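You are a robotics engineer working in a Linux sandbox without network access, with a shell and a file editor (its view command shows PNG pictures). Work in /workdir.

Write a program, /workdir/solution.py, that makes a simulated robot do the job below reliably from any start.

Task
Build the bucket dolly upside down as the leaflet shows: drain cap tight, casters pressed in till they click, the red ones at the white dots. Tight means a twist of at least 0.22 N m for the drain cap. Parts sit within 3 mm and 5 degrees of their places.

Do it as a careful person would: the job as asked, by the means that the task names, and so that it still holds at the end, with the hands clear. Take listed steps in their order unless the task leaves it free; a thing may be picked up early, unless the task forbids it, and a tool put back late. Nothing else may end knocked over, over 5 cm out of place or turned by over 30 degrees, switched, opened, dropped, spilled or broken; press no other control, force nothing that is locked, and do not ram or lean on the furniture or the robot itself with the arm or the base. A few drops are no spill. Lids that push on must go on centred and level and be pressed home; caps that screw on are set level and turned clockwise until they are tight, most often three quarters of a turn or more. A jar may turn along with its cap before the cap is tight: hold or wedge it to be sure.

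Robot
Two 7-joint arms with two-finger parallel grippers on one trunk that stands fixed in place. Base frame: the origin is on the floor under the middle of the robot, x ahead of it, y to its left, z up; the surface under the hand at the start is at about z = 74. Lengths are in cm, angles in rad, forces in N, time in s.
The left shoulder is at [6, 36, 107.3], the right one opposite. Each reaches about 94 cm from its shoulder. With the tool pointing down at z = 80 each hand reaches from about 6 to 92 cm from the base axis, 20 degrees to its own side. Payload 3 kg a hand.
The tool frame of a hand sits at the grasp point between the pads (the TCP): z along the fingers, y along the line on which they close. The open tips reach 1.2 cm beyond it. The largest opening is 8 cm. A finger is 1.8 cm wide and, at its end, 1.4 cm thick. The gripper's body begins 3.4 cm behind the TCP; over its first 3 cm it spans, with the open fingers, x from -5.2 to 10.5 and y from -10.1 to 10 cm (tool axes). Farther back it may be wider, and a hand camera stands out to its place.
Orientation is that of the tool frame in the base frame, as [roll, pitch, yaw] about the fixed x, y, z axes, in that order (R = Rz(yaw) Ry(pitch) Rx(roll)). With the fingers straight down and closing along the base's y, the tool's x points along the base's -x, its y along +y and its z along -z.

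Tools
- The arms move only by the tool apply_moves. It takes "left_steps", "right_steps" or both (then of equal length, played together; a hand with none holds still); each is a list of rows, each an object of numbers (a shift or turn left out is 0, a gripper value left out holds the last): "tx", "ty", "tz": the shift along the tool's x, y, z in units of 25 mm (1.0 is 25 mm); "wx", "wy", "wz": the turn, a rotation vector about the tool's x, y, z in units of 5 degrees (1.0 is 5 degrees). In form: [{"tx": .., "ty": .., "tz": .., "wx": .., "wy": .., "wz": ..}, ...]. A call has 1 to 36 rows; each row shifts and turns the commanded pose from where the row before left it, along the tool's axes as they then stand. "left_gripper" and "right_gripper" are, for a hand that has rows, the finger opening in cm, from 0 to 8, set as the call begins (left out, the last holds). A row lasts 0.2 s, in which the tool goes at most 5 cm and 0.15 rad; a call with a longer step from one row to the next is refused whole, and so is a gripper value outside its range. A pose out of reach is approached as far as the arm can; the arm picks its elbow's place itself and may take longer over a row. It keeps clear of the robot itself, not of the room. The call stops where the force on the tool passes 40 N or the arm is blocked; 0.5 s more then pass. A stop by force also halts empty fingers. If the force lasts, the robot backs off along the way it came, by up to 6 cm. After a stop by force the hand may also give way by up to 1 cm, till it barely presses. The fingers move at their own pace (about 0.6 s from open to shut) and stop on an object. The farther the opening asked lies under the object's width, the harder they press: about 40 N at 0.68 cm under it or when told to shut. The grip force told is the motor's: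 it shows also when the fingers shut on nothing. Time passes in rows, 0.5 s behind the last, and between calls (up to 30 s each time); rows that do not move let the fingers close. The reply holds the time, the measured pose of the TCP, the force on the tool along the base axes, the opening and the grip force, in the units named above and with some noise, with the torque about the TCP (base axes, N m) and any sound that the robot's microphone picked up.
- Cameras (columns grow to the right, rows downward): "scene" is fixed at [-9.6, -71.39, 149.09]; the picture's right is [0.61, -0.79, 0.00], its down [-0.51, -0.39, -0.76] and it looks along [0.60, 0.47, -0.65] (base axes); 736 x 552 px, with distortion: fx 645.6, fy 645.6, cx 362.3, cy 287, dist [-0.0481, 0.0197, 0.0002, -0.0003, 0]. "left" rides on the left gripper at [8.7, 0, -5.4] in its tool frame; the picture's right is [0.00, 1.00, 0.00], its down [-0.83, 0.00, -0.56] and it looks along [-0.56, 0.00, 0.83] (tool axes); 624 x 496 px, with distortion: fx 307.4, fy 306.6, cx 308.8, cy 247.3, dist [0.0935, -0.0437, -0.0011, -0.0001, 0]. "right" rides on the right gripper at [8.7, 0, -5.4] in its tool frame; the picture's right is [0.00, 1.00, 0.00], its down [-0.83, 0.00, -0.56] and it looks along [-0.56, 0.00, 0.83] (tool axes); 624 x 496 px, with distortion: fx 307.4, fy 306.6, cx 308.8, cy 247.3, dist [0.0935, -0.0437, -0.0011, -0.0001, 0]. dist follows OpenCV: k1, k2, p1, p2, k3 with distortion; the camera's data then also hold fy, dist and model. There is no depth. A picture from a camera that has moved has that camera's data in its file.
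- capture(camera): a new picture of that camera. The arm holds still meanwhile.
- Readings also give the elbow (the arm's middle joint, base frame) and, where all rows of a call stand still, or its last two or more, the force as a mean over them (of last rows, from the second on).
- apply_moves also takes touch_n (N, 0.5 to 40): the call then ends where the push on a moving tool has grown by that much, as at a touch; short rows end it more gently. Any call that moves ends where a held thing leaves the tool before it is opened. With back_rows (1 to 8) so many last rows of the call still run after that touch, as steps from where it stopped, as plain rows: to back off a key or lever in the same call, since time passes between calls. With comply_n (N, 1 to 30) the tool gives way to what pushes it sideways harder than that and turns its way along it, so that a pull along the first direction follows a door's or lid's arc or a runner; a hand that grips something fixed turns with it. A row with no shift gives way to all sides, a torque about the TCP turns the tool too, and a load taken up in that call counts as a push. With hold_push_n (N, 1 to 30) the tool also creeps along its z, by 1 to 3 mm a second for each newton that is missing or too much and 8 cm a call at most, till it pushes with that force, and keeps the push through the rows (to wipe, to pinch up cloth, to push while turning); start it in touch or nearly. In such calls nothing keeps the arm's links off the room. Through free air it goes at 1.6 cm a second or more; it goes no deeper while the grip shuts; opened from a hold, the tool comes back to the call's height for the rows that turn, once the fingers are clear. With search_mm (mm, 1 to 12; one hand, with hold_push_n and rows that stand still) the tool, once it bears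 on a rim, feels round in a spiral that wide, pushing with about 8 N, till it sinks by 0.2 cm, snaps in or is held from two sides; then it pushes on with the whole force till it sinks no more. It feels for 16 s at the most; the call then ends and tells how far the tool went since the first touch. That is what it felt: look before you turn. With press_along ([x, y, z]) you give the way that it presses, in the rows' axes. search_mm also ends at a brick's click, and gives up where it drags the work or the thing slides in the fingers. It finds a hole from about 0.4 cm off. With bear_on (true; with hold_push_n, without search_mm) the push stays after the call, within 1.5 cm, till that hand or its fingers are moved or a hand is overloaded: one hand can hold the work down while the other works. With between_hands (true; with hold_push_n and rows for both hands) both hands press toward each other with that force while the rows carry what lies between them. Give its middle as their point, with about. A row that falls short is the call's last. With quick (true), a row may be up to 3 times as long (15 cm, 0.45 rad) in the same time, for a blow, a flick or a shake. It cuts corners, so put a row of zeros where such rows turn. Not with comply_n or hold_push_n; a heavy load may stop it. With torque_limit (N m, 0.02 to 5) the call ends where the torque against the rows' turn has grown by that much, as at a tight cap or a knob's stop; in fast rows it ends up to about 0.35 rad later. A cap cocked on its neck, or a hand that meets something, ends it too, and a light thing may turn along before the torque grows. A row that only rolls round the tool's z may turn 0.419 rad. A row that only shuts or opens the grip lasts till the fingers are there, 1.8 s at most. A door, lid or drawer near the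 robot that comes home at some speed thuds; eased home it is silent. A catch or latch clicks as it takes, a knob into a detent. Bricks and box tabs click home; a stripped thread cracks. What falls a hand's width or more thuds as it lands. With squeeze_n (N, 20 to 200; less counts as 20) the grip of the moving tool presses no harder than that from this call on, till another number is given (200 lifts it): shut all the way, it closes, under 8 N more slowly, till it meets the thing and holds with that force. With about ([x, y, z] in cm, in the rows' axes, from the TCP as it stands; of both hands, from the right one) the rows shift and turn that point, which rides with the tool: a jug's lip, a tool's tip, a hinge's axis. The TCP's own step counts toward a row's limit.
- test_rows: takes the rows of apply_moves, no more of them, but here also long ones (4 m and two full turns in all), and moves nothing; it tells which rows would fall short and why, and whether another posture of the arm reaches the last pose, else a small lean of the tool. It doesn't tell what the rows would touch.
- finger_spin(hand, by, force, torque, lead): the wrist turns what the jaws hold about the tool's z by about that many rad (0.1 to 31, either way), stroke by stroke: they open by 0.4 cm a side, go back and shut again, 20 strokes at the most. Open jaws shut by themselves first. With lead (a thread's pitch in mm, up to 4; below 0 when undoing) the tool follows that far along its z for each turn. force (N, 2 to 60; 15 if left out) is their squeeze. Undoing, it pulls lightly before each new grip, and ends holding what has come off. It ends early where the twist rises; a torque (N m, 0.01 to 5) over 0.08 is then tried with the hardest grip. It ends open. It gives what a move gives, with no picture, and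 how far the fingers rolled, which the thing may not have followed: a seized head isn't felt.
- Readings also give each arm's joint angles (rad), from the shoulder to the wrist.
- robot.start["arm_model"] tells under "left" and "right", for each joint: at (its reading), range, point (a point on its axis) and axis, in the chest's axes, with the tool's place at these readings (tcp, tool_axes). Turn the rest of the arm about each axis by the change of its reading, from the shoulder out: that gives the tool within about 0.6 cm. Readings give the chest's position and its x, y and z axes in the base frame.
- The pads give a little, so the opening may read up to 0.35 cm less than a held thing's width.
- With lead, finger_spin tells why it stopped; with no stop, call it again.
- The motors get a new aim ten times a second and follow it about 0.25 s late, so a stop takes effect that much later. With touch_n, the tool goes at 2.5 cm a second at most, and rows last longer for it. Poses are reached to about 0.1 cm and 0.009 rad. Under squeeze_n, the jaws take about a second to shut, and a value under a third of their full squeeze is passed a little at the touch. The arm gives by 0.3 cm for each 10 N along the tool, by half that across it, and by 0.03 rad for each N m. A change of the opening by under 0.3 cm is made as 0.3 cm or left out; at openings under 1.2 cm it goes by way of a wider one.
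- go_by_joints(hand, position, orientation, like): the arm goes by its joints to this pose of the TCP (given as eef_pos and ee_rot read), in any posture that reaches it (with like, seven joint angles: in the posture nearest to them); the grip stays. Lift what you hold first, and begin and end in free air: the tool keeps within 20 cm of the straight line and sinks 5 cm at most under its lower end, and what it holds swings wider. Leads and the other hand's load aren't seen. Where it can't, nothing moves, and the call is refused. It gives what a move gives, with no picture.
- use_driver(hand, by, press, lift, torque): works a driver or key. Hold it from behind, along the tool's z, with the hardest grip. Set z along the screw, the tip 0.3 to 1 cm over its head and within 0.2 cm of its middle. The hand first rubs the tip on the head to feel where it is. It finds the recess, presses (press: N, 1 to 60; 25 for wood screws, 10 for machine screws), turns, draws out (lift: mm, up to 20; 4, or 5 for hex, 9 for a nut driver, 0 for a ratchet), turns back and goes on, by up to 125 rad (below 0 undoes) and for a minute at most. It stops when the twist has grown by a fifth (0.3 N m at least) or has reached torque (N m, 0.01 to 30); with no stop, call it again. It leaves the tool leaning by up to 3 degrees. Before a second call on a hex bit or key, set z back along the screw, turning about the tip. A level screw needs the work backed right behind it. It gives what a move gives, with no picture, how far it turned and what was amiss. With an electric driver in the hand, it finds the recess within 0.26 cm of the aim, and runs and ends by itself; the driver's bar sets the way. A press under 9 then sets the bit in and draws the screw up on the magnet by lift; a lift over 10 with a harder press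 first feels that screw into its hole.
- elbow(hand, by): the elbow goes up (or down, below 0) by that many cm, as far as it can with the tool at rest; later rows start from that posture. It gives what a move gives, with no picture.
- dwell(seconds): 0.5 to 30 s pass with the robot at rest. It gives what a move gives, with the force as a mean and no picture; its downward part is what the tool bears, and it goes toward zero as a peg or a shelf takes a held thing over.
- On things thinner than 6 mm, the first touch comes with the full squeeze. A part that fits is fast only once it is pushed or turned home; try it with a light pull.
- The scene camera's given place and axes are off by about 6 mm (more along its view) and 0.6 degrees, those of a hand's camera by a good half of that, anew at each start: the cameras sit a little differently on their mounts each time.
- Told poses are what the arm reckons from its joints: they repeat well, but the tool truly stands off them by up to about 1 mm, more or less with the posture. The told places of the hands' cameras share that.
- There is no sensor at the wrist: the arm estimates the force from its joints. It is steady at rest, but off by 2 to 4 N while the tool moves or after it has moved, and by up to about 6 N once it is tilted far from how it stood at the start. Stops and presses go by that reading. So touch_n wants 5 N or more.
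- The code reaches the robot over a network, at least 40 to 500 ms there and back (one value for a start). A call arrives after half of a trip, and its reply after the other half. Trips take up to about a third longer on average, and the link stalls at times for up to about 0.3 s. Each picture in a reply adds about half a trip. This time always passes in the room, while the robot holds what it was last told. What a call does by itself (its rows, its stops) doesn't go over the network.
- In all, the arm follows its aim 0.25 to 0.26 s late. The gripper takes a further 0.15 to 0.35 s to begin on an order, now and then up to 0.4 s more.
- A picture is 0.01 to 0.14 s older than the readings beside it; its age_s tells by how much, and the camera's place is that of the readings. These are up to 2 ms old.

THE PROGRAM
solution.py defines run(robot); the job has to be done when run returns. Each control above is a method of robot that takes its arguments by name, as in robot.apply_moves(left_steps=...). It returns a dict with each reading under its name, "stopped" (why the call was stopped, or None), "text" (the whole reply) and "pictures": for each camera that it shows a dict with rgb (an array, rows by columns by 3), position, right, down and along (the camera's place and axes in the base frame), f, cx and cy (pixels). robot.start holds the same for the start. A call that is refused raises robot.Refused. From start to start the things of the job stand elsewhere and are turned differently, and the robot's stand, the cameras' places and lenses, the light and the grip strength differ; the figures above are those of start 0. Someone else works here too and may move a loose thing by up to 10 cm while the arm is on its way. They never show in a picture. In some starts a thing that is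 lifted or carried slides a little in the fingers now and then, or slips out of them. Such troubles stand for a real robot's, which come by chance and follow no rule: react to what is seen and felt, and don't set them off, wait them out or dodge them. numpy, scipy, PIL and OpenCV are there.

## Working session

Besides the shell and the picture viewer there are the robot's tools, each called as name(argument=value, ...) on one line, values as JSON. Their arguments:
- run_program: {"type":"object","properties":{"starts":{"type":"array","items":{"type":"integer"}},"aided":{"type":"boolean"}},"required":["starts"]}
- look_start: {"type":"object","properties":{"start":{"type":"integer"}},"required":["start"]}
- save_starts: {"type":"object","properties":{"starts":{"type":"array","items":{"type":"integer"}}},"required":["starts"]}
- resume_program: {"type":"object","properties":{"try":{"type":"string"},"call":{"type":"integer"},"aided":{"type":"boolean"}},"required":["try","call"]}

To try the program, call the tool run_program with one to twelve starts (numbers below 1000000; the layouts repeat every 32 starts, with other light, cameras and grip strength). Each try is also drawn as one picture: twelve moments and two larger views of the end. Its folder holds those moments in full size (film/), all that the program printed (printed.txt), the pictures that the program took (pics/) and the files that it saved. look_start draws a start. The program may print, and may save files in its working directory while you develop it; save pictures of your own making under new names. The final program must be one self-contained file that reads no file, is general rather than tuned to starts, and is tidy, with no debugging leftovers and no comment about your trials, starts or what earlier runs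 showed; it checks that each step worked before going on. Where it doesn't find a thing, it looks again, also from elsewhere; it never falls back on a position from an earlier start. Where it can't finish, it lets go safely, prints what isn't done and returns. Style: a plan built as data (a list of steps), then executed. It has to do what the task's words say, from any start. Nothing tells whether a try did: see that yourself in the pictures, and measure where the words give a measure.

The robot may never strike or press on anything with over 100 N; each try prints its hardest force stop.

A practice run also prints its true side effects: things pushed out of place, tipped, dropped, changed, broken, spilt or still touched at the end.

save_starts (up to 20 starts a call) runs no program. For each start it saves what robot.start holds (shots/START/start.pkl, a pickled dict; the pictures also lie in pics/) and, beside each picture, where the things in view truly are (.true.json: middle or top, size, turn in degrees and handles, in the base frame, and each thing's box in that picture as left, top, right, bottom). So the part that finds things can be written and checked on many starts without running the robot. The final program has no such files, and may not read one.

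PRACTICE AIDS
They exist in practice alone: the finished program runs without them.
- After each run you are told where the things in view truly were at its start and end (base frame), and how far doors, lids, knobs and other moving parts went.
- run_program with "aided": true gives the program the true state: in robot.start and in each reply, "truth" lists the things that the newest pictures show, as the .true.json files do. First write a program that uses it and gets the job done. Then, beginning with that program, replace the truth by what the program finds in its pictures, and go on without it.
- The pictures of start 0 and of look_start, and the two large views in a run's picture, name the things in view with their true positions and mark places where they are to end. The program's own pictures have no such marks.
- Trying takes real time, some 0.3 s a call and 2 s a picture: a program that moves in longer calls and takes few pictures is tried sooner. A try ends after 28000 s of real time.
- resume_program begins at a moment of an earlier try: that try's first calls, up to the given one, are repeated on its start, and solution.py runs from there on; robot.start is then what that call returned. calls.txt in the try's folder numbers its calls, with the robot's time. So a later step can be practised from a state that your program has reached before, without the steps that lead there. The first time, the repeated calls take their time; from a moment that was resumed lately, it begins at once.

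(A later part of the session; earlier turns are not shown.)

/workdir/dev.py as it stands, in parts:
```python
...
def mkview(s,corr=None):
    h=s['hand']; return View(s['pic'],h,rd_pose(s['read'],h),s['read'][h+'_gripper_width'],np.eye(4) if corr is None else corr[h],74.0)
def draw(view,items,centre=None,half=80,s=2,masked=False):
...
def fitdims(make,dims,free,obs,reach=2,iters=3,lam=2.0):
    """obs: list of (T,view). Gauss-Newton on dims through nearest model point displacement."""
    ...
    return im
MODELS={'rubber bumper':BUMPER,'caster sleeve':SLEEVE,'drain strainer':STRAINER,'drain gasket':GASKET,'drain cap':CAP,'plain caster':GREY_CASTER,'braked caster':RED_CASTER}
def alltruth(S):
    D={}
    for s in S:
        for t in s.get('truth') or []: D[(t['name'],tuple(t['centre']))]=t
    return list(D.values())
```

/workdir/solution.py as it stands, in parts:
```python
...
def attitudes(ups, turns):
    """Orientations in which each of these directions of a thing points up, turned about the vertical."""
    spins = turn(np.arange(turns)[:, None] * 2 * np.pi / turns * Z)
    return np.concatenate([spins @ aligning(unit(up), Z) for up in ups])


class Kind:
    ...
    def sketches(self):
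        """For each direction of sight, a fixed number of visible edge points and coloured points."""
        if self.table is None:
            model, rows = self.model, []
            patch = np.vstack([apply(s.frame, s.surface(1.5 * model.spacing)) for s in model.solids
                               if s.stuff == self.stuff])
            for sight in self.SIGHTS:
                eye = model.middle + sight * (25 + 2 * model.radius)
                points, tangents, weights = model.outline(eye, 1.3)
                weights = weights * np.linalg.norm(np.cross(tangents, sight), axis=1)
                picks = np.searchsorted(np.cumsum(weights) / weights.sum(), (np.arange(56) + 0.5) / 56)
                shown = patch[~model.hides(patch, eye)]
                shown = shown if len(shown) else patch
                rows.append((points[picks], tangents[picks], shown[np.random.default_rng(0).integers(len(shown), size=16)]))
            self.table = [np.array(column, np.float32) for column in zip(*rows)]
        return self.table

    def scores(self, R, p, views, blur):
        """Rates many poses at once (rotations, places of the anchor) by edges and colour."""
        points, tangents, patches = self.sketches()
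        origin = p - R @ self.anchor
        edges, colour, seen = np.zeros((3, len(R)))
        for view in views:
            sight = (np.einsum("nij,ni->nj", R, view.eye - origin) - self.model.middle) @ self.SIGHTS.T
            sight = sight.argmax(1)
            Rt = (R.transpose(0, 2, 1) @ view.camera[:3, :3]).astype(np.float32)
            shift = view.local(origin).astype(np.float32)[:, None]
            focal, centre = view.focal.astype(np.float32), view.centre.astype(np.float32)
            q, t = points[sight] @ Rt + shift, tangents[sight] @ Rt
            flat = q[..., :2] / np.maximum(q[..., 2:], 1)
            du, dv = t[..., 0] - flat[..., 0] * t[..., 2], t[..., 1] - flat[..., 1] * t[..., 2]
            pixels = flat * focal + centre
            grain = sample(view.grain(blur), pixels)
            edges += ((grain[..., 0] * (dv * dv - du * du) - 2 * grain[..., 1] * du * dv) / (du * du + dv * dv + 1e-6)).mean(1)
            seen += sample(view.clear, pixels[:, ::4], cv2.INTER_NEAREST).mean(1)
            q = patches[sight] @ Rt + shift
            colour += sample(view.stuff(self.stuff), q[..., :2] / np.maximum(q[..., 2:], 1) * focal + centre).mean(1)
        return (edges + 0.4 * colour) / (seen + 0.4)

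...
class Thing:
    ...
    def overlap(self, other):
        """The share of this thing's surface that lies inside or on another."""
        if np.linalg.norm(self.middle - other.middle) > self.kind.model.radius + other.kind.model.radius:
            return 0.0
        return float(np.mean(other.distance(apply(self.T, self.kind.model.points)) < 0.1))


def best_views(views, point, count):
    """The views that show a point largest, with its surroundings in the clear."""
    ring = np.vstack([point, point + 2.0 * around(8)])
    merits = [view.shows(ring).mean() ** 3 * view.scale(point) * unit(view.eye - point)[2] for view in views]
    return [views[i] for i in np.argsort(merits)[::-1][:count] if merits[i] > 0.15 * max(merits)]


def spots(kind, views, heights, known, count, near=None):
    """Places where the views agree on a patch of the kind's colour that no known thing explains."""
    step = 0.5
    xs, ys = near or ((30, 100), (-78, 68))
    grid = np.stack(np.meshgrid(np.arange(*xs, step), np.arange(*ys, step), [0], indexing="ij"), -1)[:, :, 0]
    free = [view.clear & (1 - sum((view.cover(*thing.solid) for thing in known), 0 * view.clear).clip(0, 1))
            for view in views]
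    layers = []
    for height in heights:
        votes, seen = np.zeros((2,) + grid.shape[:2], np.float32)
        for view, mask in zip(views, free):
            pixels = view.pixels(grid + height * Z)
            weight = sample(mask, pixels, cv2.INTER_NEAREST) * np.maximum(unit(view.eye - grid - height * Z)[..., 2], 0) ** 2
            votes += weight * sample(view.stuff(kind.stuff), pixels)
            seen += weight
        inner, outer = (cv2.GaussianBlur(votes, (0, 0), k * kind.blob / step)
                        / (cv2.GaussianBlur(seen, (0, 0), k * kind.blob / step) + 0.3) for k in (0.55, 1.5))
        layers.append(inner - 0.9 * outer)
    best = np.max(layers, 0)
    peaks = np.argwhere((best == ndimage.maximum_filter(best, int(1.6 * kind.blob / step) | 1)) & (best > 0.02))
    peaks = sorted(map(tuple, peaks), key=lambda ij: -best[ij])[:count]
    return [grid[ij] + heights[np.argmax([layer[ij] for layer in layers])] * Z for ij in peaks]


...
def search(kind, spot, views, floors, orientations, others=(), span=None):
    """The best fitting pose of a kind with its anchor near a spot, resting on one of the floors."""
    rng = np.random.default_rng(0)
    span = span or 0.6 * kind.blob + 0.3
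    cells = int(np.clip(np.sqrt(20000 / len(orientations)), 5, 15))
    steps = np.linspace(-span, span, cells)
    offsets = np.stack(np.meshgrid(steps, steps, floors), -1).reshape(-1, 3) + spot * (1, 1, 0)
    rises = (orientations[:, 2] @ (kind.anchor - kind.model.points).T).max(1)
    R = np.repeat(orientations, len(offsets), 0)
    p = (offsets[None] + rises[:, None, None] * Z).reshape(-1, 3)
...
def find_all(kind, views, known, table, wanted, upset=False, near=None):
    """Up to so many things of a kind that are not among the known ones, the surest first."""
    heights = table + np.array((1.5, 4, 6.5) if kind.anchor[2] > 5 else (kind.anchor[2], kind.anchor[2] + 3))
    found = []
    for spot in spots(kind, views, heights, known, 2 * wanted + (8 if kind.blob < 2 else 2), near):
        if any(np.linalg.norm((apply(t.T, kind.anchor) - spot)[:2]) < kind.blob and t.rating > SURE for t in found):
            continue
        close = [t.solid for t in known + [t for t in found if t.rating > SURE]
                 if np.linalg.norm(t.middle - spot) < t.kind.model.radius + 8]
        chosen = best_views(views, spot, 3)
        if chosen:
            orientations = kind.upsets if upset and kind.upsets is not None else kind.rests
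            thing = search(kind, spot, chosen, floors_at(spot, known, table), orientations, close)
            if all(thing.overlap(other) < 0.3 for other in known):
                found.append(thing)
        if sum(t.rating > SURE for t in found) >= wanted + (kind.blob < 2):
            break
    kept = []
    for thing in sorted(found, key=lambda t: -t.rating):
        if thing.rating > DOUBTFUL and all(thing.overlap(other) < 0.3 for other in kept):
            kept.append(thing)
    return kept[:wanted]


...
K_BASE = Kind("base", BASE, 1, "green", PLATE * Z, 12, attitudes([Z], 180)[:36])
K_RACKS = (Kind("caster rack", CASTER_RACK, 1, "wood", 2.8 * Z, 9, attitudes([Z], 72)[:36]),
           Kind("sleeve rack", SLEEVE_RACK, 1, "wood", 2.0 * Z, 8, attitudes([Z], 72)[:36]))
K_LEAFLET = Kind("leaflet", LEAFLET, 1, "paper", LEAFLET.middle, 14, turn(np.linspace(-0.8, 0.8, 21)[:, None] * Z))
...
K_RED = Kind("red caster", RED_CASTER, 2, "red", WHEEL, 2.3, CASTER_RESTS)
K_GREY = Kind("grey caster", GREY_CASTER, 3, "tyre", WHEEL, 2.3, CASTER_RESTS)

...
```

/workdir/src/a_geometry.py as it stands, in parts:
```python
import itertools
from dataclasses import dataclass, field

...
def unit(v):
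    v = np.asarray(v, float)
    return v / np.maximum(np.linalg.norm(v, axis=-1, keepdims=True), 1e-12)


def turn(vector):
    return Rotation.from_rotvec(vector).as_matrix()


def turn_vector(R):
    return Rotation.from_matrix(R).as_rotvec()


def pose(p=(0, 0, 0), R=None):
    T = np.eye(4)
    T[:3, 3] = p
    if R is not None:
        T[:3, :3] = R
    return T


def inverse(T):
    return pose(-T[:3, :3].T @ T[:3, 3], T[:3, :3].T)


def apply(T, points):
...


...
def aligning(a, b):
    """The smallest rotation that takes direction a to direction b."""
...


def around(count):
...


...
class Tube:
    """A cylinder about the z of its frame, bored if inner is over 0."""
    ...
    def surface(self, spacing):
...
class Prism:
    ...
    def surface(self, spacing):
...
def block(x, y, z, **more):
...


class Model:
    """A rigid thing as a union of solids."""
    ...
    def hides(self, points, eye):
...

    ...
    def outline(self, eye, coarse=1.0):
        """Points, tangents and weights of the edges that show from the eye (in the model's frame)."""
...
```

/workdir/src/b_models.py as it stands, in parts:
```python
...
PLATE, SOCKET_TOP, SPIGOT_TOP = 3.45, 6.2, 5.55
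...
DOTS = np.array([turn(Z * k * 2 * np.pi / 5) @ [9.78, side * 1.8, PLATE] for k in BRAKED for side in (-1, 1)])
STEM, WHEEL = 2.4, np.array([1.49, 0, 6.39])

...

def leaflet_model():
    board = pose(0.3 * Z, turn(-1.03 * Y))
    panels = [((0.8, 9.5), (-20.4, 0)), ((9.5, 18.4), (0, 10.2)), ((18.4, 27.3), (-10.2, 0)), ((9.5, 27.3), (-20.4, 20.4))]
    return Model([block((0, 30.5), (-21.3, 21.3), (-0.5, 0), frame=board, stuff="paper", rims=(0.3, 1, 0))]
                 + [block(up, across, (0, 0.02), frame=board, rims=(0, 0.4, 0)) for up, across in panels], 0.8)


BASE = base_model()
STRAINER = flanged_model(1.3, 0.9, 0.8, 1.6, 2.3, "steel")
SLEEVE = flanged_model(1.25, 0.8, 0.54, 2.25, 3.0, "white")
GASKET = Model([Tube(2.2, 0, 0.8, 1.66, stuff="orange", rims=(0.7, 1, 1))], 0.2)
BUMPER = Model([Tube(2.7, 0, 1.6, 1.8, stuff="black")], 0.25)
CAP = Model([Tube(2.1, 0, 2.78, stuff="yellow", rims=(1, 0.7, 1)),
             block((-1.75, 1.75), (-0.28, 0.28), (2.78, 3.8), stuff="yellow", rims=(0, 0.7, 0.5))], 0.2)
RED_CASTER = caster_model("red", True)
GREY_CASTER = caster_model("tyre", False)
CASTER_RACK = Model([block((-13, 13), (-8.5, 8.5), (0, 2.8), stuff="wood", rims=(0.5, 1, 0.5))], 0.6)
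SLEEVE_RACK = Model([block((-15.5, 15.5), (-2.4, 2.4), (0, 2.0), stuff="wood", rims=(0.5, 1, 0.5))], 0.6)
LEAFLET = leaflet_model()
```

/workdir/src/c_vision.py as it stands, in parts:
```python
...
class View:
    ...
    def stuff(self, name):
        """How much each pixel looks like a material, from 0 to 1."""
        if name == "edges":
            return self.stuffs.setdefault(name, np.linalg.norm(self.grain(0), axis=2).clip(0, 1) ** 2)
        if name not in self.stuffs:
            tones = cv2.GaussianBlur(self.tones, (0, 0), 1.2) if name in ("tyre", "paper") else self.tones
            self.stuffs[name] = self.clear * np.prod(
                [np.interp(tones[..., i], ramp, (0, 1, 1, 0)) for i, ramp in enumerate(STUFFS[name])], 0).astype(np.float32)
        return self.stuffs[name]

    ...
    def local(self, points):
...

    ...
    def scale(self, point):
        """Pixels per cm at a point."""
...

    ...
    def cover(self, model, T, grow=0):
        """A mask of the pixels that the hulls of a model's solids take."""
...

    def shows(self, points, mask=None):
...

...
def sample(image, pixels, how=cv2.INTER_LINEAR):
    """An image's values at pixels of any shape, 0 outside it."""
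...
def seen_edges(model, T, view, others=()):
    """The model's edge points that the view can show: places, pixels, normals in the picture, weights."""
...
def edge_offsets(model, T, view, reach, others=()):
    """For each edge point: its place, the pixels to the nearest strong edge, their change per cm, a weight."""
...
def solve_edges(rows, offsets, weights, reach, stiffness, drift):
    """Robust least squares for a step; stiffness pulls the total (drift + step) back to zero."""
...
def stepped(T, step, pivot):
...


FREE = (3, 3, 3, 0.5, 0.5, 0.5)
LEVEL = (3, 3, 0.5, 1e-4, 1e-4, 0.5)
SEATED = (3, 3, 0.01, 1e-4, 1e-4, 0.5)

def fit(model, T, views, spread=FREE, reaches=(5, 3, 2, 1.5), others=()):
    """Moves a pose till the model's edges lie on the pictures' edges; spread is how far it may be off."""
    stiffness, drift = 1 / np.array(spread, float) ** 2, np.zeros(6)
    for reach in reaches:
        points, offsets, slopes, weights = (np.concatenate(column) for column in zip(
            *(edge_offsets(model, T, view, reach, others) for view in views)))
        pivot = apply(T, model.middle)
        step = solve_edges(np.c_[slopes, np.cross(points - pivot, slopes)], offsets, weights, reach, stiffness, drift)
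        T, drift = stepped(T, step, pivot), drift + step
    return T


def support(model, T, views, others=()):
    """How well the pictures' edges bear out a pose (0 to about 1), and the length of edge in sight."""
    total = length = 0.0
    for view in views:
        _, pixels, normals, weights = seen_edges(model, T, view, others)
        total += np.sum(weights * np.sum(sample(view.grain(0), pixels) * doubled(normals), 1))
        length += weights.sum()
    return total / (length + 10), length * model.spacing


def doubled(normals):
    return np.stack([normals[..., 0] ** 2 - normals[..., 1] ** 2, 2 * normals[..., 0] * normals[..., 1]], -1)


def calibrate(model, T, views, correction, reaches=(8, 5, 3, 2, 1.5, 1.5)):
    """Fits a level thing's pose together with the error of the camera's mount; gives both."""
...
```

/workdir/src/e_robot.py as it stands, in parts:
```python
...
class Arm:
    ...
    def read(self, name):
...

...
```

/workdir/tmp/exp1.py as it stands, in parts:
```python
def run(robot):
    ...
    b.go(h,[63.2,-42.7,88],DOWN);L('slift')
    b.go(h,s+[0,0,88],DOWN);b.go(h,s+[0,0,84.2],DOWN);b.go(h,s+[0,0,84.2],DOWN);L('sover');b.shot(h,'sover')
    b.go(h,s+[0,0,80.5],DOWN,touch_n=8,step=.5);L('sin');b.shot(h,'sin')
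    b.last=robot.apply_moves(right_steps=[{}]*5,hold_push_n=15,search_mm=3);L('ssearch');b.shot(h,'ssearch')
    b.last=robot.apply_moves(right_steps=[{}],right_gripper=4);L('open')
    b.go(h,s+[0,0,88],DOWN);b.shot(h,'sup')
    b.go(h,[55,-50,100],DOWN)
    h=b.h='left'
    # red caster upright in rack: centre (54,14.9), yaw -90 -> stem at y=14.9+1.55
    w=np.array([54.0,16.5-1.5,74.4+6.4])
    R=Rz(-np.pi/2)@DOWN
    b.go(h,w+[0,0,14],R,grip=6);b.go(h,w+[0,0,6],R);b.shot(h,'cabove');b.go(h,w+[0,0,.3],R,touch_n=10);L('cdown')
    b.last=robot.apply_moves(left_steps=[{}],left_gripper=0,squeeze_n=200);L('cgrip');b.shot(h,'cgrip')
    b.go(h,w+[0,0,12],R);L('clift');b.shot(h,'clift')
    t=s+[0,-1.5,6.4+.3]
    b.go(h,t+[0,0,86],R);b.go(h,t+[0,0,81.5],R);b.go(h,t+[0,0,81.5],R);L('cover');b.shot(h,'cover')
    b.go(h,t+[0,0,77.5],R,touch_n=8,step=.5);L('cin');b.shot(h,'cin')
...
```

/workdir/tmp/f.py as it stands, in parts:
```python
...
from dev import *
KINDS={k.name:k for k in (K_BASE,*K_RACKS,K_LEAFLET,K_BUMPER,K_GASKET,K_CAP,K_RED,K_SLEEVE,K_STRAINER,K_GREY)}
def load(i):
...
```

```bash
cd /workdir && export OMP_NUM_THREADS=1
python3 - <<'E'
p='src/c_vision.py'; s=open(p).read()
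s=s.replace('''        if name == "edges":
            return self.stuffs.setdefault(name, np.linalg.norm(self.grain(0), axis=2).clip(0, 1) ** 2)
''','')
old=s[s.index("def fit(model"):s.index("def support(")]
new='''def fit(model, T, views, spread=FREE, reaches=(5, 3, 2, 1.5), others=(), axes=np.eye(3)):
    """Moves a pose till the model's edges lie on the pictures' edges.

    The spread is how far it may be off: three shifts along the axes and three turns about them.
    """
    stiffness, drift = 1 / np.array(spread, float) ** 2, np.zeros(6)
    for reach in reaches:
        points, offsets, slopes, weights = (np.concatenate(column) for column in zip(
            *(edge_offsets(model, T, view, reach, others) for view in views)))
        pivot = apply(T, model.middle)
        rows = np.c_[slopes @ axes, np.cross(points - pivot, slopes) @ axes]
        step = solve_edges(rows, offsets, weights, reach, stiffness, drift)
        T, drift = stepped(T, np.r_[axes @ step[:3], axes @ step[3:]], pivot), drift + step
    return T


'''
s=s.replace(old,new)
open(p,'w').write(s)
E
cat > src/d_search.py <<'E'


# ------------------------------------------------------------------ finding things

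AREA = ((31, 100), (-76, 66))  # the spans of x and y in which things are sought
SURE, DOUBTFUL = 0.45, 0.25  # ratings of a fit


def sphere(count):
    z = 1 - (2 * np.arange(count) + 1) / count
    a = np.arange(count) * np.pi * (3 - 5 ** 0.5)
    return np.stack([np.sqrt(1 - z * z) * np.cos(a), np.sqrt(1 - z * z) * np.sin(a), z], 1)


def spins(count):
    return turn(np.arange(count)[:, None] * 2 * np.pi / count * Z)


def attitudes(ups, turns):
    """Orientations in which each of these directions of a thing points up, turned about the vertical."""
    return np.concatenate([spins(turns) @ aligning(unit(up), Z) for up in ups])


def lattice(area, step, height=0.0):
    return np.stack(np.meshgrid(np.arange(*area[0], step), np.arange(*area[1], step), [height], indexing="ij"), -1)[:, :, 0]


class Kind:
    """A sort of thing: its shape, the colour by which it is spotted, and how it may lie."""

    SIGHTS = sphere(160)

    def __init__(self, name, model, stuff, anchor, blob, usual, upset=None, detail=56):
        self.name, self.model, self.stuff, self.detail = name, model, stuff, detail
        self.anchor, self.blob = np.array(anchor, float), blob  # middle and radius of the coloured patch
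        self.usual, self.upset = usual, usual if upset is None else upset  # orientations; those after a fall

    @cached_property
    def sketches(self):
        """For each direction of sight, a fixed number of visible edge points and coloured points."""
        model, rows = self.model, []
        patch = np.vstack([apply(s.frame, s.surface(1.5 * model.spacing)) for s in model.solids if s.stuff == self.stuff])
        for sight in self.SIGHTS:
            eye = model.middle + sight * (25 + 2 * model.radius)
            points, tangents, weights = model.outline(eye, 1.3)
            weights = weights * np.linalg.norm(np.cross(tangents, sight), axis=1)
            picks = np.searchsorted(np.cumsum(weights) / weights.sum(), (np.arange(self.detail) + 0.5) / self.detail)
            shown = patch[~model.hides(patch, eye)]
            shown = shown if len(shown) else patch
            rows.append((points[picks], tangents[picks], shown[np.random.default_rng(0).integers(len(shown), size=16)]))
        return [np.array(column, np.float32) for column in zip(*rows)]

    @cached_property
    def skin(self):
        return self.model.surface(0.14)

    def rises(self, orientations):
        """How high the anchor lies over the floor in these orientations."""
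        return (orientations[:, 2] @ (self.anchor - self.model.points).T).max(1)

    def scores(self, R, p, views, stride):
        """Rates many poses at once (rotations, places of the anchor), so many cm apart, by edges and colour."""
        totals = np.zeros((3, len(R)))
        for view in views:
            depth = np.maximum(view.local(p)[:, 2:], 1)
            inside = np.flatnonzero((np.abs(view.pixels(p) - view.centre) < view.centre + view.focal * self.model.radius / depth).all(1))
            for i in range(0, len(inside), 4000):
                some = inside[i:i + 4000]
                pixels = 0.45 * stride * view.focal[0] / np.median(depth[some])
                totals[:, some] += self.evidence(R[some], p[some], view, min((1, 2, 4, 8), key=lambda b: abs(np.log(b / pixels))))
        return (totals[0] + 0.4 * totals[1]) / (totals[2] + 0.4)

    def evidence(self, R, p, view, blur):
        points, tangents, patches = self.sketches
        origin = p - R @ self.anchor
        sight = ((np.einsum("nij,ni->nj", R, view.eye - origin) - self.model.middle) @ self.SIGHTS.T).argmax(1)
        Rt = (R.transpose(0, 2, 1) @ view.camera[:3, :3]).astype(np.float32)
        shift = view.local(origin).astype(np.float32)[:, None]
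        focal, centre = view.focal.astype(np.float32), view.centre.astype(np.float32)
        q, t, c = points[sight] @ Rt + shift, tangents[sight] @ Rt, patches[sight] @ Rt + shift
        flat = q[..., :2] / np.maximum(q[..., 2:], 1)
        du, dv = t[..., 0] - flat[..., 0] * t[..., 2], t[..., 1] - flat[..., 1] * t[..., 2]
        pixels = flat * focal + centre
        grain = sample(view.grain(blur), pixels)
        edges = (grain[..., 0] * (dv * dv - du * du) - 2 * grain[..., 1] * du * dv) / (du * du + dv * dv + 1e-6)
        colour = sample(view.stuff(self.stuff), c[..., :2] / np.maximum(c[..., 2:], 1) * focal + centre)
        return edges.mean(1), colour.mean(1), sample(view.clear, pixels[:, ::4], cv2.INTER_NEAREST).mean(1)

    def colour(self, T, views):
        shares = []
        for view in views:
            sight = np.argmax(self.SIGHTS @ (apply(inverse(T), view.eye) - self.model.middle))
            points = apply(T, self.sketches[2][sight])
            shares += list(sample(view.stuff(self.stuff), view.pixels(points[view.shows(points)])))
        return float(np.mean(shares)) if shares else 0.0


@dataclass(eq=False)
class Thing:
    kind: Kind
    T: np.ndarray
    rating: float = 1.0

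    @property
    def middle(self):
        return apply(self.T, self.kind.model.middle)

    @property
    def solid(self):
        return self.kind.model, self.T

    @property
    def points(self):
        return apply(self.T, self.kind.model.points)

    def distance(self, points):
        return self.kind.model.distance(apply(inverse(self.T), points))

    def overlap(self, other):
        """The share of this thing's surface that lies inside or on another."""
        if np.linalg.norm(self.middle - other.middle) > self.kind.model.radius + other.kind.model.radius:
            return 0.0
        return float(np.mean(other.distance(self.points) < 0.1))


def best_views(views, point, count):
    """The views that show a point largest, with its surroundings in the clear."""
    ring = np.vstack([point, point + 2.0 * around(8)])
    merits = [view.shows(ring).mean() ** 3 * view.scale(point) * unit(view.eye - point)[2] for view in views]
    return [views[i] for i in np.argsort(merits)[::-1][:count] if merits[i] > 0.15 * max(merits)]


def screens(things, point):
    """The solids that may hide something at a point."""
    return [thing.solid for thing in things if np.linalg.norm(thing.middle - point) < thing.kind.model.radius + 9]


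def rated(kind, T, views, others=()):
    edges, _ = support(kind.model, T, views, others)
    return Thing(kind, T, edges * (0.4 + 0.6 * min(1.0, kind.colour(T, views) / 0.5)))


def peaks(scores, apart, count):
    found = np.argwhere((scores == ndimage.maximum_filter(scores, int(apart) | 1)) & (scores > 0.02))
    return sorted(map(tuple, found), key=lambda ij: -scores[ij])[:count]


def colour_spots(kind, views, heights, known, count, area=AREA):
    """Places where the views agree on a patch of the kind's colour that no known thing explains."""
    step, layers = 0.5, []
    grid = lattice(area, step)
    free = [view.clear & (1 - sum((view.cover(*thing.solid) for thing in known if thing.kind not in FLOORS),
                                  0 * view.clear).clip(0, 1)) for view in views]
    for height in heights:
        votes, seen = np.zeros((2,) + grid.shape[:2], np.float32)
        for view, mask in zip(views, free):
            pixels = view.pixels(grid + height * Z)
            weight = sample(mask, pixels, cv2.INTER_NEAREST) * np.maximum(unit(view.eye - grid - height * Z)[..., 2], 0) ** 2
            votes += weight * sample(view.stuff(kind.stuff), pixels)
            seen += weight
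        inner, outer = (cv2.GaussianBlur(votes, (0, 0), k * kind.blob / step)
                        / (cv2.GaussianBlur(seen, (0, 0), k * kind.blob / step) + 0.3) for k in (0.55, 1.5))
        layers.append(inner - 0.9 * outer)
    levels = np.argmax(layers, 0)
    return [grid[ij] + heights[levels[ij]] * Z for ij in peaks(np.max(layers, 0), 1.6 * kind.blob / step, count)]


def shape_spots(kind, views, orientations, floors, count, area, step):
    """The best scoring poses on a lattice; floors gives the heights under its points."""
    grid = lattice(area, step)
    p = grid.reshape(-1, 3)
    p = p + floors(p)[:, None] * Z
    rises = kind.rises(orientations)
    scores = np.array([kind.scores(np.tile(R, (len(p), 1, 1)), p + rise * Z, views, step).reshape(grid.shape[:2])
                       for R, rise in zip(orientations, rises)])
    best, p = scores.argmax(0), p.reshape(grid.shape)
    return [pose(p[ij] + rises[best[ij]] * Z - orientations[best[ij]] @ kind.anchor, orientations[best[ij]])
            for ij in peaks(scores.max(0), 5, count)]


def climb(kind, R, p, views, stride, spread, keeps, others=(), axes=np.eye(3)):
    """Narrows many rough poses down to the best fitting one."""
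    rng = np.random.default_rng(0)
    lever = 1.8 / kind.model.radius * np.ones(3)
    scores = kind.scores(R, p, views, stride)
    for keep in keeps:
        best = np.argsort(-scores)[:keep]
        stride = max(0.6 * stride, 0.06)
        noise = rng.normal(size=(len(best), 40, 6)) * (np.arange(40) > 0)[:, None]
        noise = (noise * np.minimum(0.7 * stride * np.r_[1, 1, 1, lever], 0.4 * np.array(spread))).reshape(-1, 6)
        R = turn(noise[:, 3:] @ axes.T) @ np.repeat(R[best], 40, 0)
        p = np.repeat(p[best], 40, 0) + noise[:, :3] @ axes.T
        scores = kind.scores(R, p, views, stride).reshape(-1, 40)
        best = scores.argmax(1) + 40 * np.arange(len(scores))
        R, p, scores = R[best], p[best], scores.ravel()[best]
    tried = []
    for i in np.argsort(-scores):
        if len(tried) < 3 and all(np.linalg.norm(R[i] - R[j]) + 0.5 * np.linalg.norm(p[i] - p[j]) > 0.25 for j in tried):
            tried.append(i)
    fitted = [fit(kind.model, pose(p[i] - R[i] @ kind.anchor, R[i]), views, spread, (4, 3, 2, 1.5), others, axes) for i in tried]
    return max((rated(kind, T, views, others) for T in fitted), key=lambda thing: thing.rating)


def search(kind, spot, views, floors, orientations, others=()):
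    """The best fitting pose of a kind with its anchor near a spot, resting on one of the floors."""
    span = 0.6 * kind.blob + 0.3
    steps = np.linspace(-span, span, int(np.clip(np.sqrt(20000 / len(orientations)), 5, 15)))
    offsets = np.stack(np.meshgrid(steps, steps, floors), -1).reshape(-1, 3) + spot * (1, 1, 0)
    p = (offsets[None] + kind.rises(orientations)[:, None, None] * Z).reshape(-1, 3)
    spread = FREE if np.ptp(orientations[:, 2, 2]) > 0.01 else LEVEL
    keeps = (160, 80, 30, 12) if len(orientations) > 100 else (26, 13, 5, 3)
    return climb(kind, np.repeat(orientations, len(offsets), 0), p, views, steps[1] - steps[0], spread, keeps, others)


def refine(kind, T, views, spread, others=(), axes=np.eye(3)):
    """The best fitting pose within about the spread of a given one."""
    steps = np.random.default_rng(0).normal(size=(1200, 6)) * spread
    stride = max(0.15, 0.4 * max(spread[:3]))
    far = climb(kind, turn(steps[:, 3:] @ axes.T) @ T[:3, :3], apply(T, kind.anchor) + steps[:, :3] @ axes.T, views,
                stride, spread, (24, 12, 6, 4), others, axes)
    near = rated(kind, fit(kind.model, T, views, spread, (6, 4, 3, 2, 1.5), others, axes), views, others)
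    return far if far.rating > near.rating + 0.02 else near


def floor_heights(points, known, table):
    """The height of the rack, the base or else the table under each point."""
    heights = np.full(len(points), table)
    for thing in known:
        if thing.kind in FLOORS:
            top = apply(thing.T, thing.kind.anchor)[2]
            heights[thing.distance(points * (1, 1, 0) + (top - 0.5) * Z) < 0] = top
    return heights


def holes(kind, known):
    """The poses in which the racks take a thing of this kind."""
    return [rack.T @ pose(hole) for rack in known for hole in HOLES.get((rack.kind, kind), ())]


def candidates(kind, views, known, table, wanted, upset, area):
    """Fits of a kind, wherever there is a sign of one."""
    orientations = kind.upset if upset else kind.usual
    for hole in holes(kind, known):
        spot = apply(hole, kind.anchor * Z)
        if best_views(views, spot, 3):
            R = spins(60 if kind.anchor[0] else 1)
            yield climb(kind, R, hole[:3, 3] + R @ kind.anchor, best_views(views, spot, 3), 0.35, LOOSE, (8, 4, 3), screens(known, spot))
    if kind.blob < 2:
        spots = [apply(T, kind.anchor) for T in shape_spots(
            kind, views, orientations, lambda p: floor_heights(p, known, table), 3 * wanted + 12, area, 0.5 if upset else 0.35)]
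    else:
        heights = table + np.array((1.5, 4, 6.5) if kind.anchor[2] > 5 else (kind.anchor[2], kind.anchor[2] + 3))
        spots = colour_spots(kind, views, heights, known, 2 * wanted + (12 if kind is K_GREY else 3), area)
    for spot in spots:
        if best_views(views, spot, 3):
            floors = np.unique(floor_heights(spot + np.vstack([0 * Z, 2 * around(6)]), known, table))
            yield search(kind, spot, best_views(views, spot, 3), floors, orientations, screens(known, spot))


def find_all(kind, views, known, table, wanted, upset=False, area=AREA):
    """Up to so many things of a kind that are not among the known ones, the surest first."""
    kept = []
    for thing in sorted(candidates(kind, views, known, table, wanted, upset, area), key=lambda t: -t.rating):
        if thing.rating > DOUBTFUL and all(thing.overlap(other) < (0.45 if other.kind in FLOORS else 0.3) for other in known + kept):
            kept.append(thing)
    return kept[:wanted]


LOOSE = (0.15, 0.15, 0.15, 0.04, 0.04, 0.3)  # the spread of a thing that stands in a hole
UPRIGHT = np.eye(3)[None]
TOPPLED = np.concatenate([attitudes([Z, -Z], 1), attitudes([X + 0.12 * Z], 24)])
TUMBLED = np.concatenate([attitudes([Y, -Y, Z, X - 0.2 * Z, -X - 0.2 * Z], 36),
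                          attitudes([up for up in sphere(60) if up[2] > -0.6], 18)])
TIPPED = np.concatenate([UPRIGHT, attitudes([X + 4 * Z, X + 1.8 * Z, X + Z, X], 16)])

K_BASE = Kind("base", BASE, "green", PLATE * Z, 12, spins(180)[:36])
K_CASTER_RACK = Kind("caster rack", CASTER_RACK, "wood", 2.8 * Z, 9, spins(72)[:36])
K_SLEEVE_RACK = Kind("sleeve rack", SLEEVE_RACK, "wood", 2.0 * Z, 8, spins(72)[:36])
K_LEAFLET = Kind("leaflet", LEAFLET, "paper", LEAFLET.middle, 14, turn(np.linspace(-0.45, 0.45, 23)[:, None] * Z), detail=120)
K_STRAINER = Kind("strainer", STRAINER, "steel", 2.0 * Z, 1.2, UPRIGHT, TOPPLED)
K_GASKET = Kind("gasket", GASKET, "orange", 0.4 * Z, 2.6, UPRIGHT, TIPPED)
K_CAP = Kind("drain cap", CAP, "yellow", 2.2 * Z, 2.2, spins(36)[:18], attitudes([Z, -Z, X, Y, X + Y, X - Y, X - Z], 24))
K_BUMPER = Kind("bumper", BUMPER, "black", 0.9 * Z, 3.2, UPRIGHT, TIPPED)
K_SLEEVE = Kind("sleeve", SLEEVE, "white", 2.7 * Z, 1.2, UPRIGHT, TOPPLED)
K_RED = Kind("red caster", RED_CASTER, "red", WHEEL, 2.3, TUMBLED)
K_GREY = Kind("grey caster", GREY_CASTER, "tyre", WHEEL, 2.3, TUMBLED)

FLOORS = (K_BASE, K_CASTER_RACK, K_SLEEVE_RACK)
CASTERS, RINGS = (K_RED, K_GREY), (K_GASKET, K_BUMPER)
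HOLES = {(K_CASTER_RACK, kind): [(x, y, 0.4) for x, y in ((-10, 5.5), (0, 5.5), (10, 5.5), (-5, -3.5), (5, -3.5))] for kind in CASTERS}
HOLES[K_SLEEVE_RACK, K_SLEEVE] = [(x, 0, 0.3) for x in np.arange(-12.5, 13, 5)]
E
sed -i 's/^from dataclasses import dataclass, field/from dataclasses import dataclass, field\nfrom functools import cached_property/' src/a_geometry.py
cat > tmp/find.py <<'E'
import sys; sys.path.insert(0,'.')
from dev import *
NAMES={'bumper':'rubber bumper','sleeve':'caster sleeve','strainer':'drain strainer','gasket':'drain gasket','drain cap':'drain cap','grey caster':'plain caster','red caster':'braked caster'}
for i in map(int,sys.argv[1:]):
    S=pickle.load(open(f'runs/005_start{i}/shots.pkl','rb'));V=[mkview(s) for s in S];TT=alltruth(S)
    known=[];t0=time.time()
    b=search(K_BASE,colour_spots(K_BASE,V,[77.5],[],1)[0],V,[74],K_BASE.usual)
    T=max((b.T@pose(R=R) for R in spins(5)),key=lambda T:support(BASE,T,V)[0]);T[2,3]=74
    for h in('left','right'): T2,C=calibrate(BASE,T,[v for v in V if v.hand==h],np.eye(4))
    known=[Thing(K_BASE,T2)]
    for kind in FLOORS[1:]:
        c=[search(kind,s,V,[74],kind.usual,[k.solid for k in known]) for s in colour_spots(kind,V,[74+kind.anchor[2]],known,1 if kind is K_CASTER_RACK else 3)]
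        b=max(c,key=lambda t:t.rating);known.append(b)
        if abs(turn_vector(b.T[:3,:3])[2])>1.57: b.T=b.T@pose(R=turn(np.pi*Z))
    t1=time.time()
    VV=[v for v in V if abs(v.eye[1])<30]
    b=max((rated(K_LEAFLET,fit(LEAFLET,L,VV,SEATED,(8,5,3,2)),VV) for L in shape_spots(K_LEAFLET,VV,K_LEAFLET.usual,lambda p:74+0*p[:,0],5,((T[0,3]+22,T[0,3]+46),(-30,30)),1.3)),key=lambda t:t.rating);known.append(b)
    print(i,T2[:2,3],[((k.T-T2)[:3,3].round(1).tolist(),round(k.rating,2)) for k in known[1:]],round(t1-t0),round(time.time()-t1))
    for kind,n in((K_BUMPER,5),(K_GASKET,1),(K_CAP,1),(K_RED,2),(K_SLEEVE,5),(K_STRAINER,1),(K_GREY,3)):
        t0=time.time();F=find_all(kind,V,known,74.,n+1);nx=F[n:];F=F[:n];known+=F
        tr=[t for t in TT if t['name']==NAMES[kind.name]]
        cen=lambda f:apply(f.T,[1.55 if kind is K_RED else 1.25,0,4.45]) if kind in(K_RED,K_GREY) else f.middle
        e=[min([np.linalg.norm(cen(f)-t['centre']) for f in F]+[99]) for t in tr]
        bad=max(e+[0])>.8 or len(F)<n
        if bad or kind in (K_SLEEVE,K_STRAINER,K_GREY): print('  ',kind.name,np.array([f.rating for f in F+nx]),'%.1f'%max(e+[0]),'BAD' if bad else '','%ds'%(time.time()-t0),end=';')
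    print()
    pickle.dump([(k.kind.name,k.T,k.rating) for k in known],open(f'tmp/known{i}.pkl','wb'))
E
(python3 tmp/find.py 0 1 2 3 4 5 > tmp/o1 & python3 tmp/find.py 6 7 8 9 10 11 > tmp/o2; wait); cat tmp/o1 tmp/o2 | sed 's/np.float64//g'
```

```text
0 [ 57.94 -10.81] [([0.7, 30.8, 0.3], (0.71)), ([1.0, -23.5, 0.0], (0.93)), ([25.5, -2.5, -0.0], (0.69))] 6 2
   sleeve [0.86 0.83 0.82 0.81 0.8  0.33] 0.2  3s;   strainer [0.67 0.38] 0.2  2s;   grey caster [0.62 0.62 0.54 0.47] 0.4  7s;
1 [57.91  3.7 ] [([0.9, 30.9, -0.0], (0.78)), ([1.4, -23.6, 0.1], (0.88)), ([28.5, 1.8, -0.0], (0.69))] 3 1
   sleeve [0.91 0.83 0.82 0.81 0.8  0.8 ] 9.7 BAD 3s;   strainer [0.57 0.34] 0.4  3s;   grey caster [0.61 0.49 0.48 0.47] 0.4  13s;
2 [62.73 -6.14] [([1.3, 30.7, -0.0], (0.73)), ([1.0, -23.5, 0.1], (0.86)), ([24.4, 3.9, -0.0], (0.66))] 4 2
   red caster [0.59 0.57 0.27] 1.4 BAD 4s;   sleeve [0.85 0.82 0.81 0.78 0.75 0.39] 0.3  3s;   strainer [0.5  0.38] 0.3  3s;   grey caster [0.63 0.54 0.51 0.47] 0.4  13s;
3 [53.04 -1.45] [([1.1, 31.0, -0.1], (0.85)), ([1.5, -22.9, 0.6], (0.8)), ([22.9, 12.0, -0.0], (0.5))] 4 2
   sleeve [0.92 0.62 0.61 0.59 0.58 0.34] 0.6  3s;   strainer [0.53 0.43] 0.6  3s;   grey caster [0.74 0.66 0.54 0.52] 0.5  13s;
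4 [53.34 -0.81] [([0.5, 30.7, 0.0], (0.88)), ([1.0, -23.4, -0.0], (0.89)), ([27.6, -7.2, -0.0], (0.58))] 6 1
   sleeve [0.8  0.8  0.8  0.77 0.76 0.3 ] 0.4  4s;   strainer [0.65 0.47] 0.3  3s;   grey caster [0.68 0.63 0.51 0.46] 0.2  14s;
5 [ 57.75 -11.07] [([1.6, 30.9, 0.1], (0.77)), ([1.0, -23.5, 0.0], (0.9)), ([29.4, 4.6, -0.0], (0.59))] 4 2
   sleeve [0.82 0.79 0.79 0.78 0.74 0.32] 0.3  3s;   strainer [0.51 0.42] 49.8 BAD 3s;   grey caster [0.63 0.54 0.51 0.51] 0.5  14s;
6 [62.8  -1.23] [([1.3, 31.5, 0.1], (0.8)), ([1.1, -23.5, -0.0], (0.85)), ([27.9, 0.4, -0.0], (0.71))] 6 2
   sleeve [0.82 0.8  0.77 0.58 0.55 0.34] 0.3  3s;   strainer [0.4 0.4] 0.3  3s;   grey caster [0.62 0.49 0.44 0.44] 0.5  14s;
7 [62.69  9.01] [([1.2, 31.0, -0.1], (0.93)), ([1.0, -23.5, 0.1], (0.95)), ([28.6, -1.3, -0.0], (0.7))] 4 1
   sleeve [0.96 0.82 0.82 0.72 0.66] 0.3  4s;   strainer [0.61 0.39] 0.3  3s;   grey caster [0.65 0.65 0.56 0.43] 0.6  14s;
8 [63.04  4.05] [([0.7, 30.6, -0.0], (0.9)), ([1.5, -23.7, 0.2], (0.7)), ([25.0, -3.1, -0.0], (0.6))] 4 2
   sleeve [0.82 0.79 0.75 0.59 0.58 0.3 ] 0.6  3s;   strainer [0.52 0.39] 0.1  3s;   grey caster [0.62 0.54 0.49 0.47] 12.5 BAD 16s;
9 [57.98 -6.41] [([1.0, 31.7, -0.0], (0.85)), ([1.0, -23.5, 0.0], (0.93)), ([27.3, 1.2, -0.0], (0.74))] 4 2
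   sleeve [0.95 0.84 0.82 0.75 0.62 0.34] 0.5  3s;   strainer [0.56 0.45] 0.4  3s;   grey caster [0.64 0.58 0.5  0.46] 0.4  10s;
10 [67.61 -6.32] [([1.8, 31.0, -0.1], (0.77)), ([-0.6, -23.1, 0.1], (0.74)), ([27.9, 8.2, -0.0], (0.61))] 5 1
   sleeve [0.81 0.79 0.77 0.75 0.55] 0.5  4s;   strainer [0.62 0.31] 0.5  3s;   grey caster [0.53 0.5  0.46 0.36] 0.7  14s;
11 [63.27 -0.95] [([0.6, 30.7, 0.0], (0.84)), ([1.0, -23.5, 0.2], (0.91)), ([26.7, 2.5, -0.0], (0.65))] 4 1
   sleeve [0.81 0.75 0.73 0.59 0.57 0.44] 0.5  4s;   strainer [0.69 0.41] 0.3  3s;   grey caster [0.68 0.59 0.57 0.46] 0.2  12s;
```

```bash
cd /workdir && export OMP_NUM_THREADS=1 && sed -i 's/\*K_RACKS/K_CASTER_RACK,K_SLEEVE_RACK/' tmp/f.py && cat > tmp/g.py <<'E'
import sys; sys.path.insert(0,'.'); sys.path.insert(0,'tmp')
from f import *
ims=[]
for i,kind,n in ((1,K_SLEEVE,6),(5,K_STRAINER,3),(9,K_STRAINER,2),(4,K_STRAINER,2),(8,K_GREY,5),(3,K_GREY,5),(5,K_GREY,5)):
    V,TT,K=load(i)
    known=[k for k in K if k.kind is not kind and k.kind is not K_GREY and (kind is not K_SLEEVE or k.kind is not K_STRAINER)]
    F=find_all(kind,V,known,74.,n)
    print(i,[(f.middle.round(1).tolist(),round(float(f.rating),2),round(kind.colour(f.T,best_views(V,f.middle,3)),2)) for f in F])
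    for f in F[-3:] if kind is K_GREY else F: ims.append(draw(best_views(V,f.middle,1)[0],[f.solid],f.middle,50 if kind is K_GREY else 25,1.8 if kind is K_GREY else 3.6))
cv2.imwrite('tmp/a.png',grid(ims,7))
E
python3 tmp/g.py
```

```text
1 [([51.5, -19.8, 75.7], 0.91, 0.5), ([53.8, -30.1, 75.5], 0.83, 0.61), ([44.0, -38.0, 75.5], 0.82, 0.67), ([51.0, -19.8, 77.2], 0.81, 0.51), ([55.3, -38.7, 75.5], 0.8, 0.59), ([64.2, -35.5, 75.5], 0.8, 0.63)]
5 [([61.0, -58.7, 74.6], 0.5, 0.59), ([80.8, -13.2, 75.1], 0.42, 0.92), ([40.3, 32.5, 75.4], 0.38, 0.79)]
9 [([82.7, -42.0, 75.2], 0.56, 0.91), ([39.6, -17.6, 74.8], 0.44, 0.07)]
4 [([46.5, -43.1, 75.1], 0.66, 0.67), ([61.3, -32.3, 74.5], 0.46, 0.48)]
8 [([45.5, 42.9, 75.5], 0.62, 0.83), ([55.6, 49.6, 75.4], 0.56, 0.81), ([68.9, 30.8, 79.1], 0.54, 0.5), ([30.8, -19.8, 76.5], 0.41, 0.57), ([31.4, 4.8, 76.2], 0.28, 0.39)]
3 [([34.8, 16.1, 75.5], 0.74, 0.62), ([42.3, 43.0, 75.3], 0.66, 0.93), ([46.9, -60.7, 79.2], 0.55, 0.75), ([59.1, 24.8, 78.8], 0.54, 0.46), ([92.4, 65.8, 77.6], 0.53, 1.0)]
5 [([42.3, 32.7, 75.5], 0.63, 0.72), ([30.7, -19.6, 75.5], 0.56, 0.73), ([64.4, 15.1, 78.9], 0.54, 0.58), ([59.4, 24.0, 78.8], 0.51, 0.48)]
```

View /workdir/tmp/a.png

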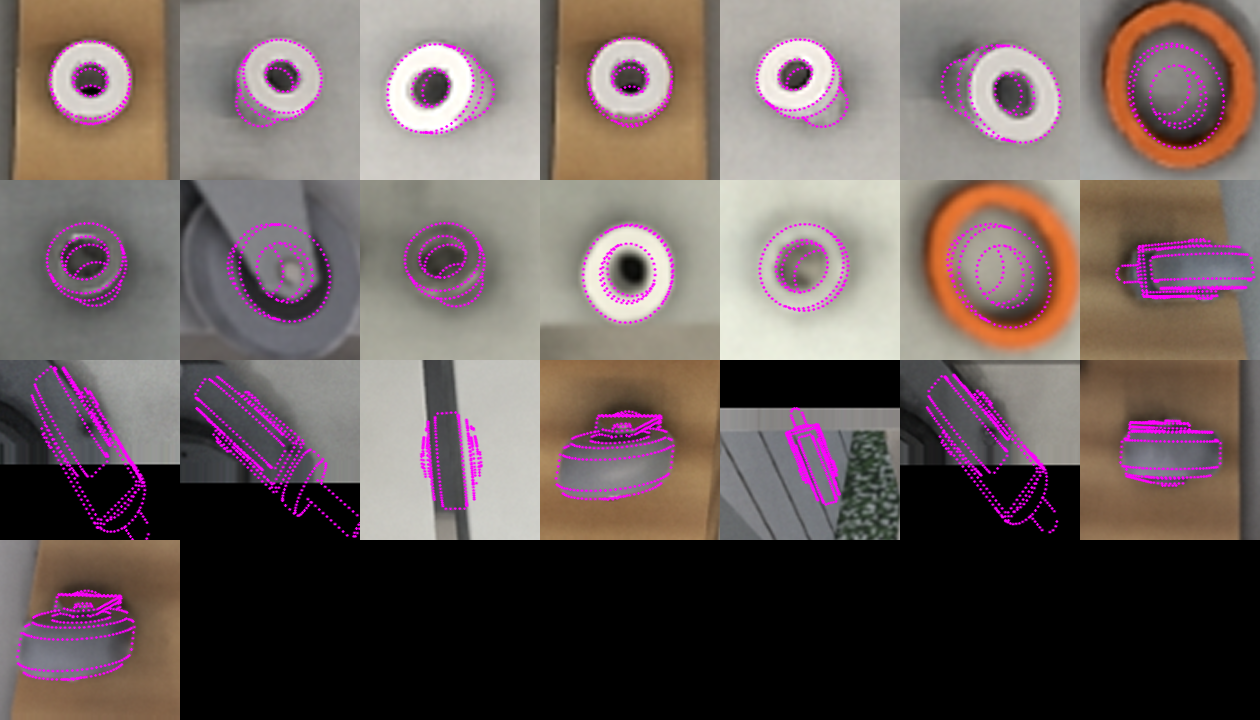

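```bash
cd /workdir && export OMP_NUM_THREADS=1 && python3 - <<'E'
p='src/c_vision.py'; s=open(p).read()
old=s[s.index("def support("):s.index("def doubled(")]
new='''def support(model, T, views, others=()):
    """How well the pictures' edges bear out a pose, from 0 to about 1; edges of one direction alone count little."""
    hit, whole = np.zeros((2, 2, 2))
    for view in views:
        _, pixels, normals, weights = seen_edges(model, T, view, others)
        merits = np.sum(sample(view.grain(0), pixels) * doubled(normals), 1)
        normals = unit(np.c_[normals, np.zeros(len(normals))] @ view.camera[:2, :3].T)
        hit += (normals.T * weights * merits) @ normals
        whole += (normals.T * weights) @ normals
    weak, strong = np.sort(np.linalg.eigvals(np.linalg.solve(whole + 5 * np.eye(2), hit)).real)
    return 0.7 * weak + 0.3 * strong


'''
s=s.replace(old,new)
open(p,'w').write(s)
p='src/d_search.py'; s=open(p).read()
s=s.replace('''    edges, _ = support(kind.model, T, views, others)
    return Thing(kind, T, edges * (0.4''','''    return Thing(kind, T, support(kind.model, T, views, others) * (0.4''')
old=s[s.index("    def overlap(self"):s.index("def best_views")]
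new='''    def clashes(self, other):
        """Whether the two cannot both be where they are taken to be."""
        apart = self.middle - other.middle
        if np.linalg.norm(apart) > self.kind.model.radius + other.kind.model.radius:
            return False
        if other.kind in FLOORS:
            return np.mean(other.distance(self.points) < 0.1) > 0.7
        return np.hypot(apart[0], apart[1]) < 1.6 or np.mean(other.distance(self.points) < 0.1) > 0.3


'''
s=s.replace(old,new)
s=s.replace("all(thing.overlap(other) < (0.45 if other.kind in FLOORS else 0.3) for other in known + kept)","not any(thing.clashes(other) for other in known + kept)")
s=s.replace("attitudes([Y, -Y, Z, X - 0.2 * Z","attitudes([Y, -Y, X - 0.2 * Z").replace("if up[2] > -0.6]","if -0.6 < up[2] < 0.7]")
s=s.replace('''HOLES = {(K_CASTER_RACK, kind): [(x, y, 0.4) for x, y in ((-10, 5.5), (0, 5.5), (10, 5.5), (-5, -3.5), (5, -3.5))] for kind in CASTERS}
HOLES[K_SLEEVE_RACK, K_SLEEVE] = [(x, 0, 0.3) for x in np.arange(-12.5, 13, 5)]''','''HOLES = {(K_CASTER_RACK, K_RED): CASTER_HOLES, (K_CASTER_RACK, K_GREY): CASTER_HOLES, (K_SLEEVE_RACK, K_SLEEVE): SLEEVE_HOLES}''')
open(p,'w').write(s)
p='src/b_models.py'; s=open(p).read()
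s=s.replace('''def leaflet_model():''','''def rack_model(length, width, height, holes, radius):
    return Model([block((-length / 2, length / 2), (-width / 2, width / 2), (0, height), stuff="wood", rims=(0.5, 1, 0.5))]
                 + [Tube(radius, height, height + 0.02, 0, pose((x, y, 0)), rims=(0, 3, 0)) for x, y, _ in holes], 0.4)


def leaflet_model():''')
a=s.index("CASTER_RACK = "); b=s.index("LEAFLET = ")
s=s[:a]+'''CASTER_RACK = rack_model(26, 17, 2.8, CASTER_HOLES, 0.56)
SLEEVE_RACK = rack_model(31, 4.8, 2.0, SLEEVE_HOLES, 0.9)
'''+s[b:]
s=s.replace('''STEM, WHEEL =''','''CASTER_HOLES = [(x, y, 0.4) for x, y in ((-10, 5.5), (0, 5.5), (10, 5.5), (-5, -3.5), (5, -3.5))]
SLEEVE_HOLES = [(x, 0, 0.3) for x in np.arange(-12.5, 13, 5)]
STEM, WHEEL =''')
open(p,'w').write(s)
E
cat > tmp/g.py <<'E'
import sys; sys.path.insert(0,'.'); sys.path.insert(0,'tmp')
from f import *
oc=[];os_=[];ims=[]
for i in (0,1,2,5,7,9):
    V,TT,K=load(i)
    for obs,k,off in ((oc,K[1],(1,31)),(os_,K[2],(1,-23.5))):
        T=pose(np.r_[np.round(K[0].T[:2,3])+off,74]);T[:2,3]+=K[0].T[:2,3]-np.round(K[0].T[:2,3])
        vs=best_views(V,k.middle,3)
        T2=fit(k.kind.model,T,vs,SEATED,(3,2,1.5))
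        print((T2-T)[:2,3],end=' ')
        obs+=[(T2,v) for v in vs]
        if i in(1,9): ims.append(draw(vs[0],[(k.kind.model,T2)],k.middle,170,1.1))
print()
mk=lambda length,width,height,radius,a,b,c,d:rack_model(length,width,height,[(-a,b,0),(0,b,0),(a,b,0),(-c,d,0),(c,d,0)],radius)
D=dict(length=26,width=17,height=2.8,radius=.56,a=10,b=5.5,c=5,d=-3.5)
print(fitdims(mk,D,['length','width','height','radius','a','b','c','d'],oc,3))
mk=lambda length,width,height,radius,a:rack_model(length,width,height,[(x*a,0,0) for x in np.arange(-2.5,3)],radius)
D=dict(length=31,width=4.8,height=2.0,radius=.9,a=5)
print(fitdims(mk,D,list(D),os_,3))
cv2.imwrite('tmp/a.png',grid(ims,4))
E
python3 tmp/g.py
```

```text
[-0.19 -0.13] [-0.04  0.03] [-0.05 -0.08] [ 0.02 -0.  ] [ 0.27 -0.28] [-0.02  0.04] [-0.14 -0.15] [-0.04  0.01] [0.15 0.01] [ 0.1  -0.02] [-0. -0.] [0.07 0.01] 
({'length': 25.995, 'width': 17.0, 'height': 2.786, 'radius': 0.514, 'a': 9.986, 'b': 5.502, 'c': 4.967, 'd': -3.51}, np.float64(0.2922427779812586))
({'length': 31.041, 'width': 4.776, 'height': 2.017, 'radius': 0.838, 'a': 4.999}, np.float64(0.3271722747478122))
```

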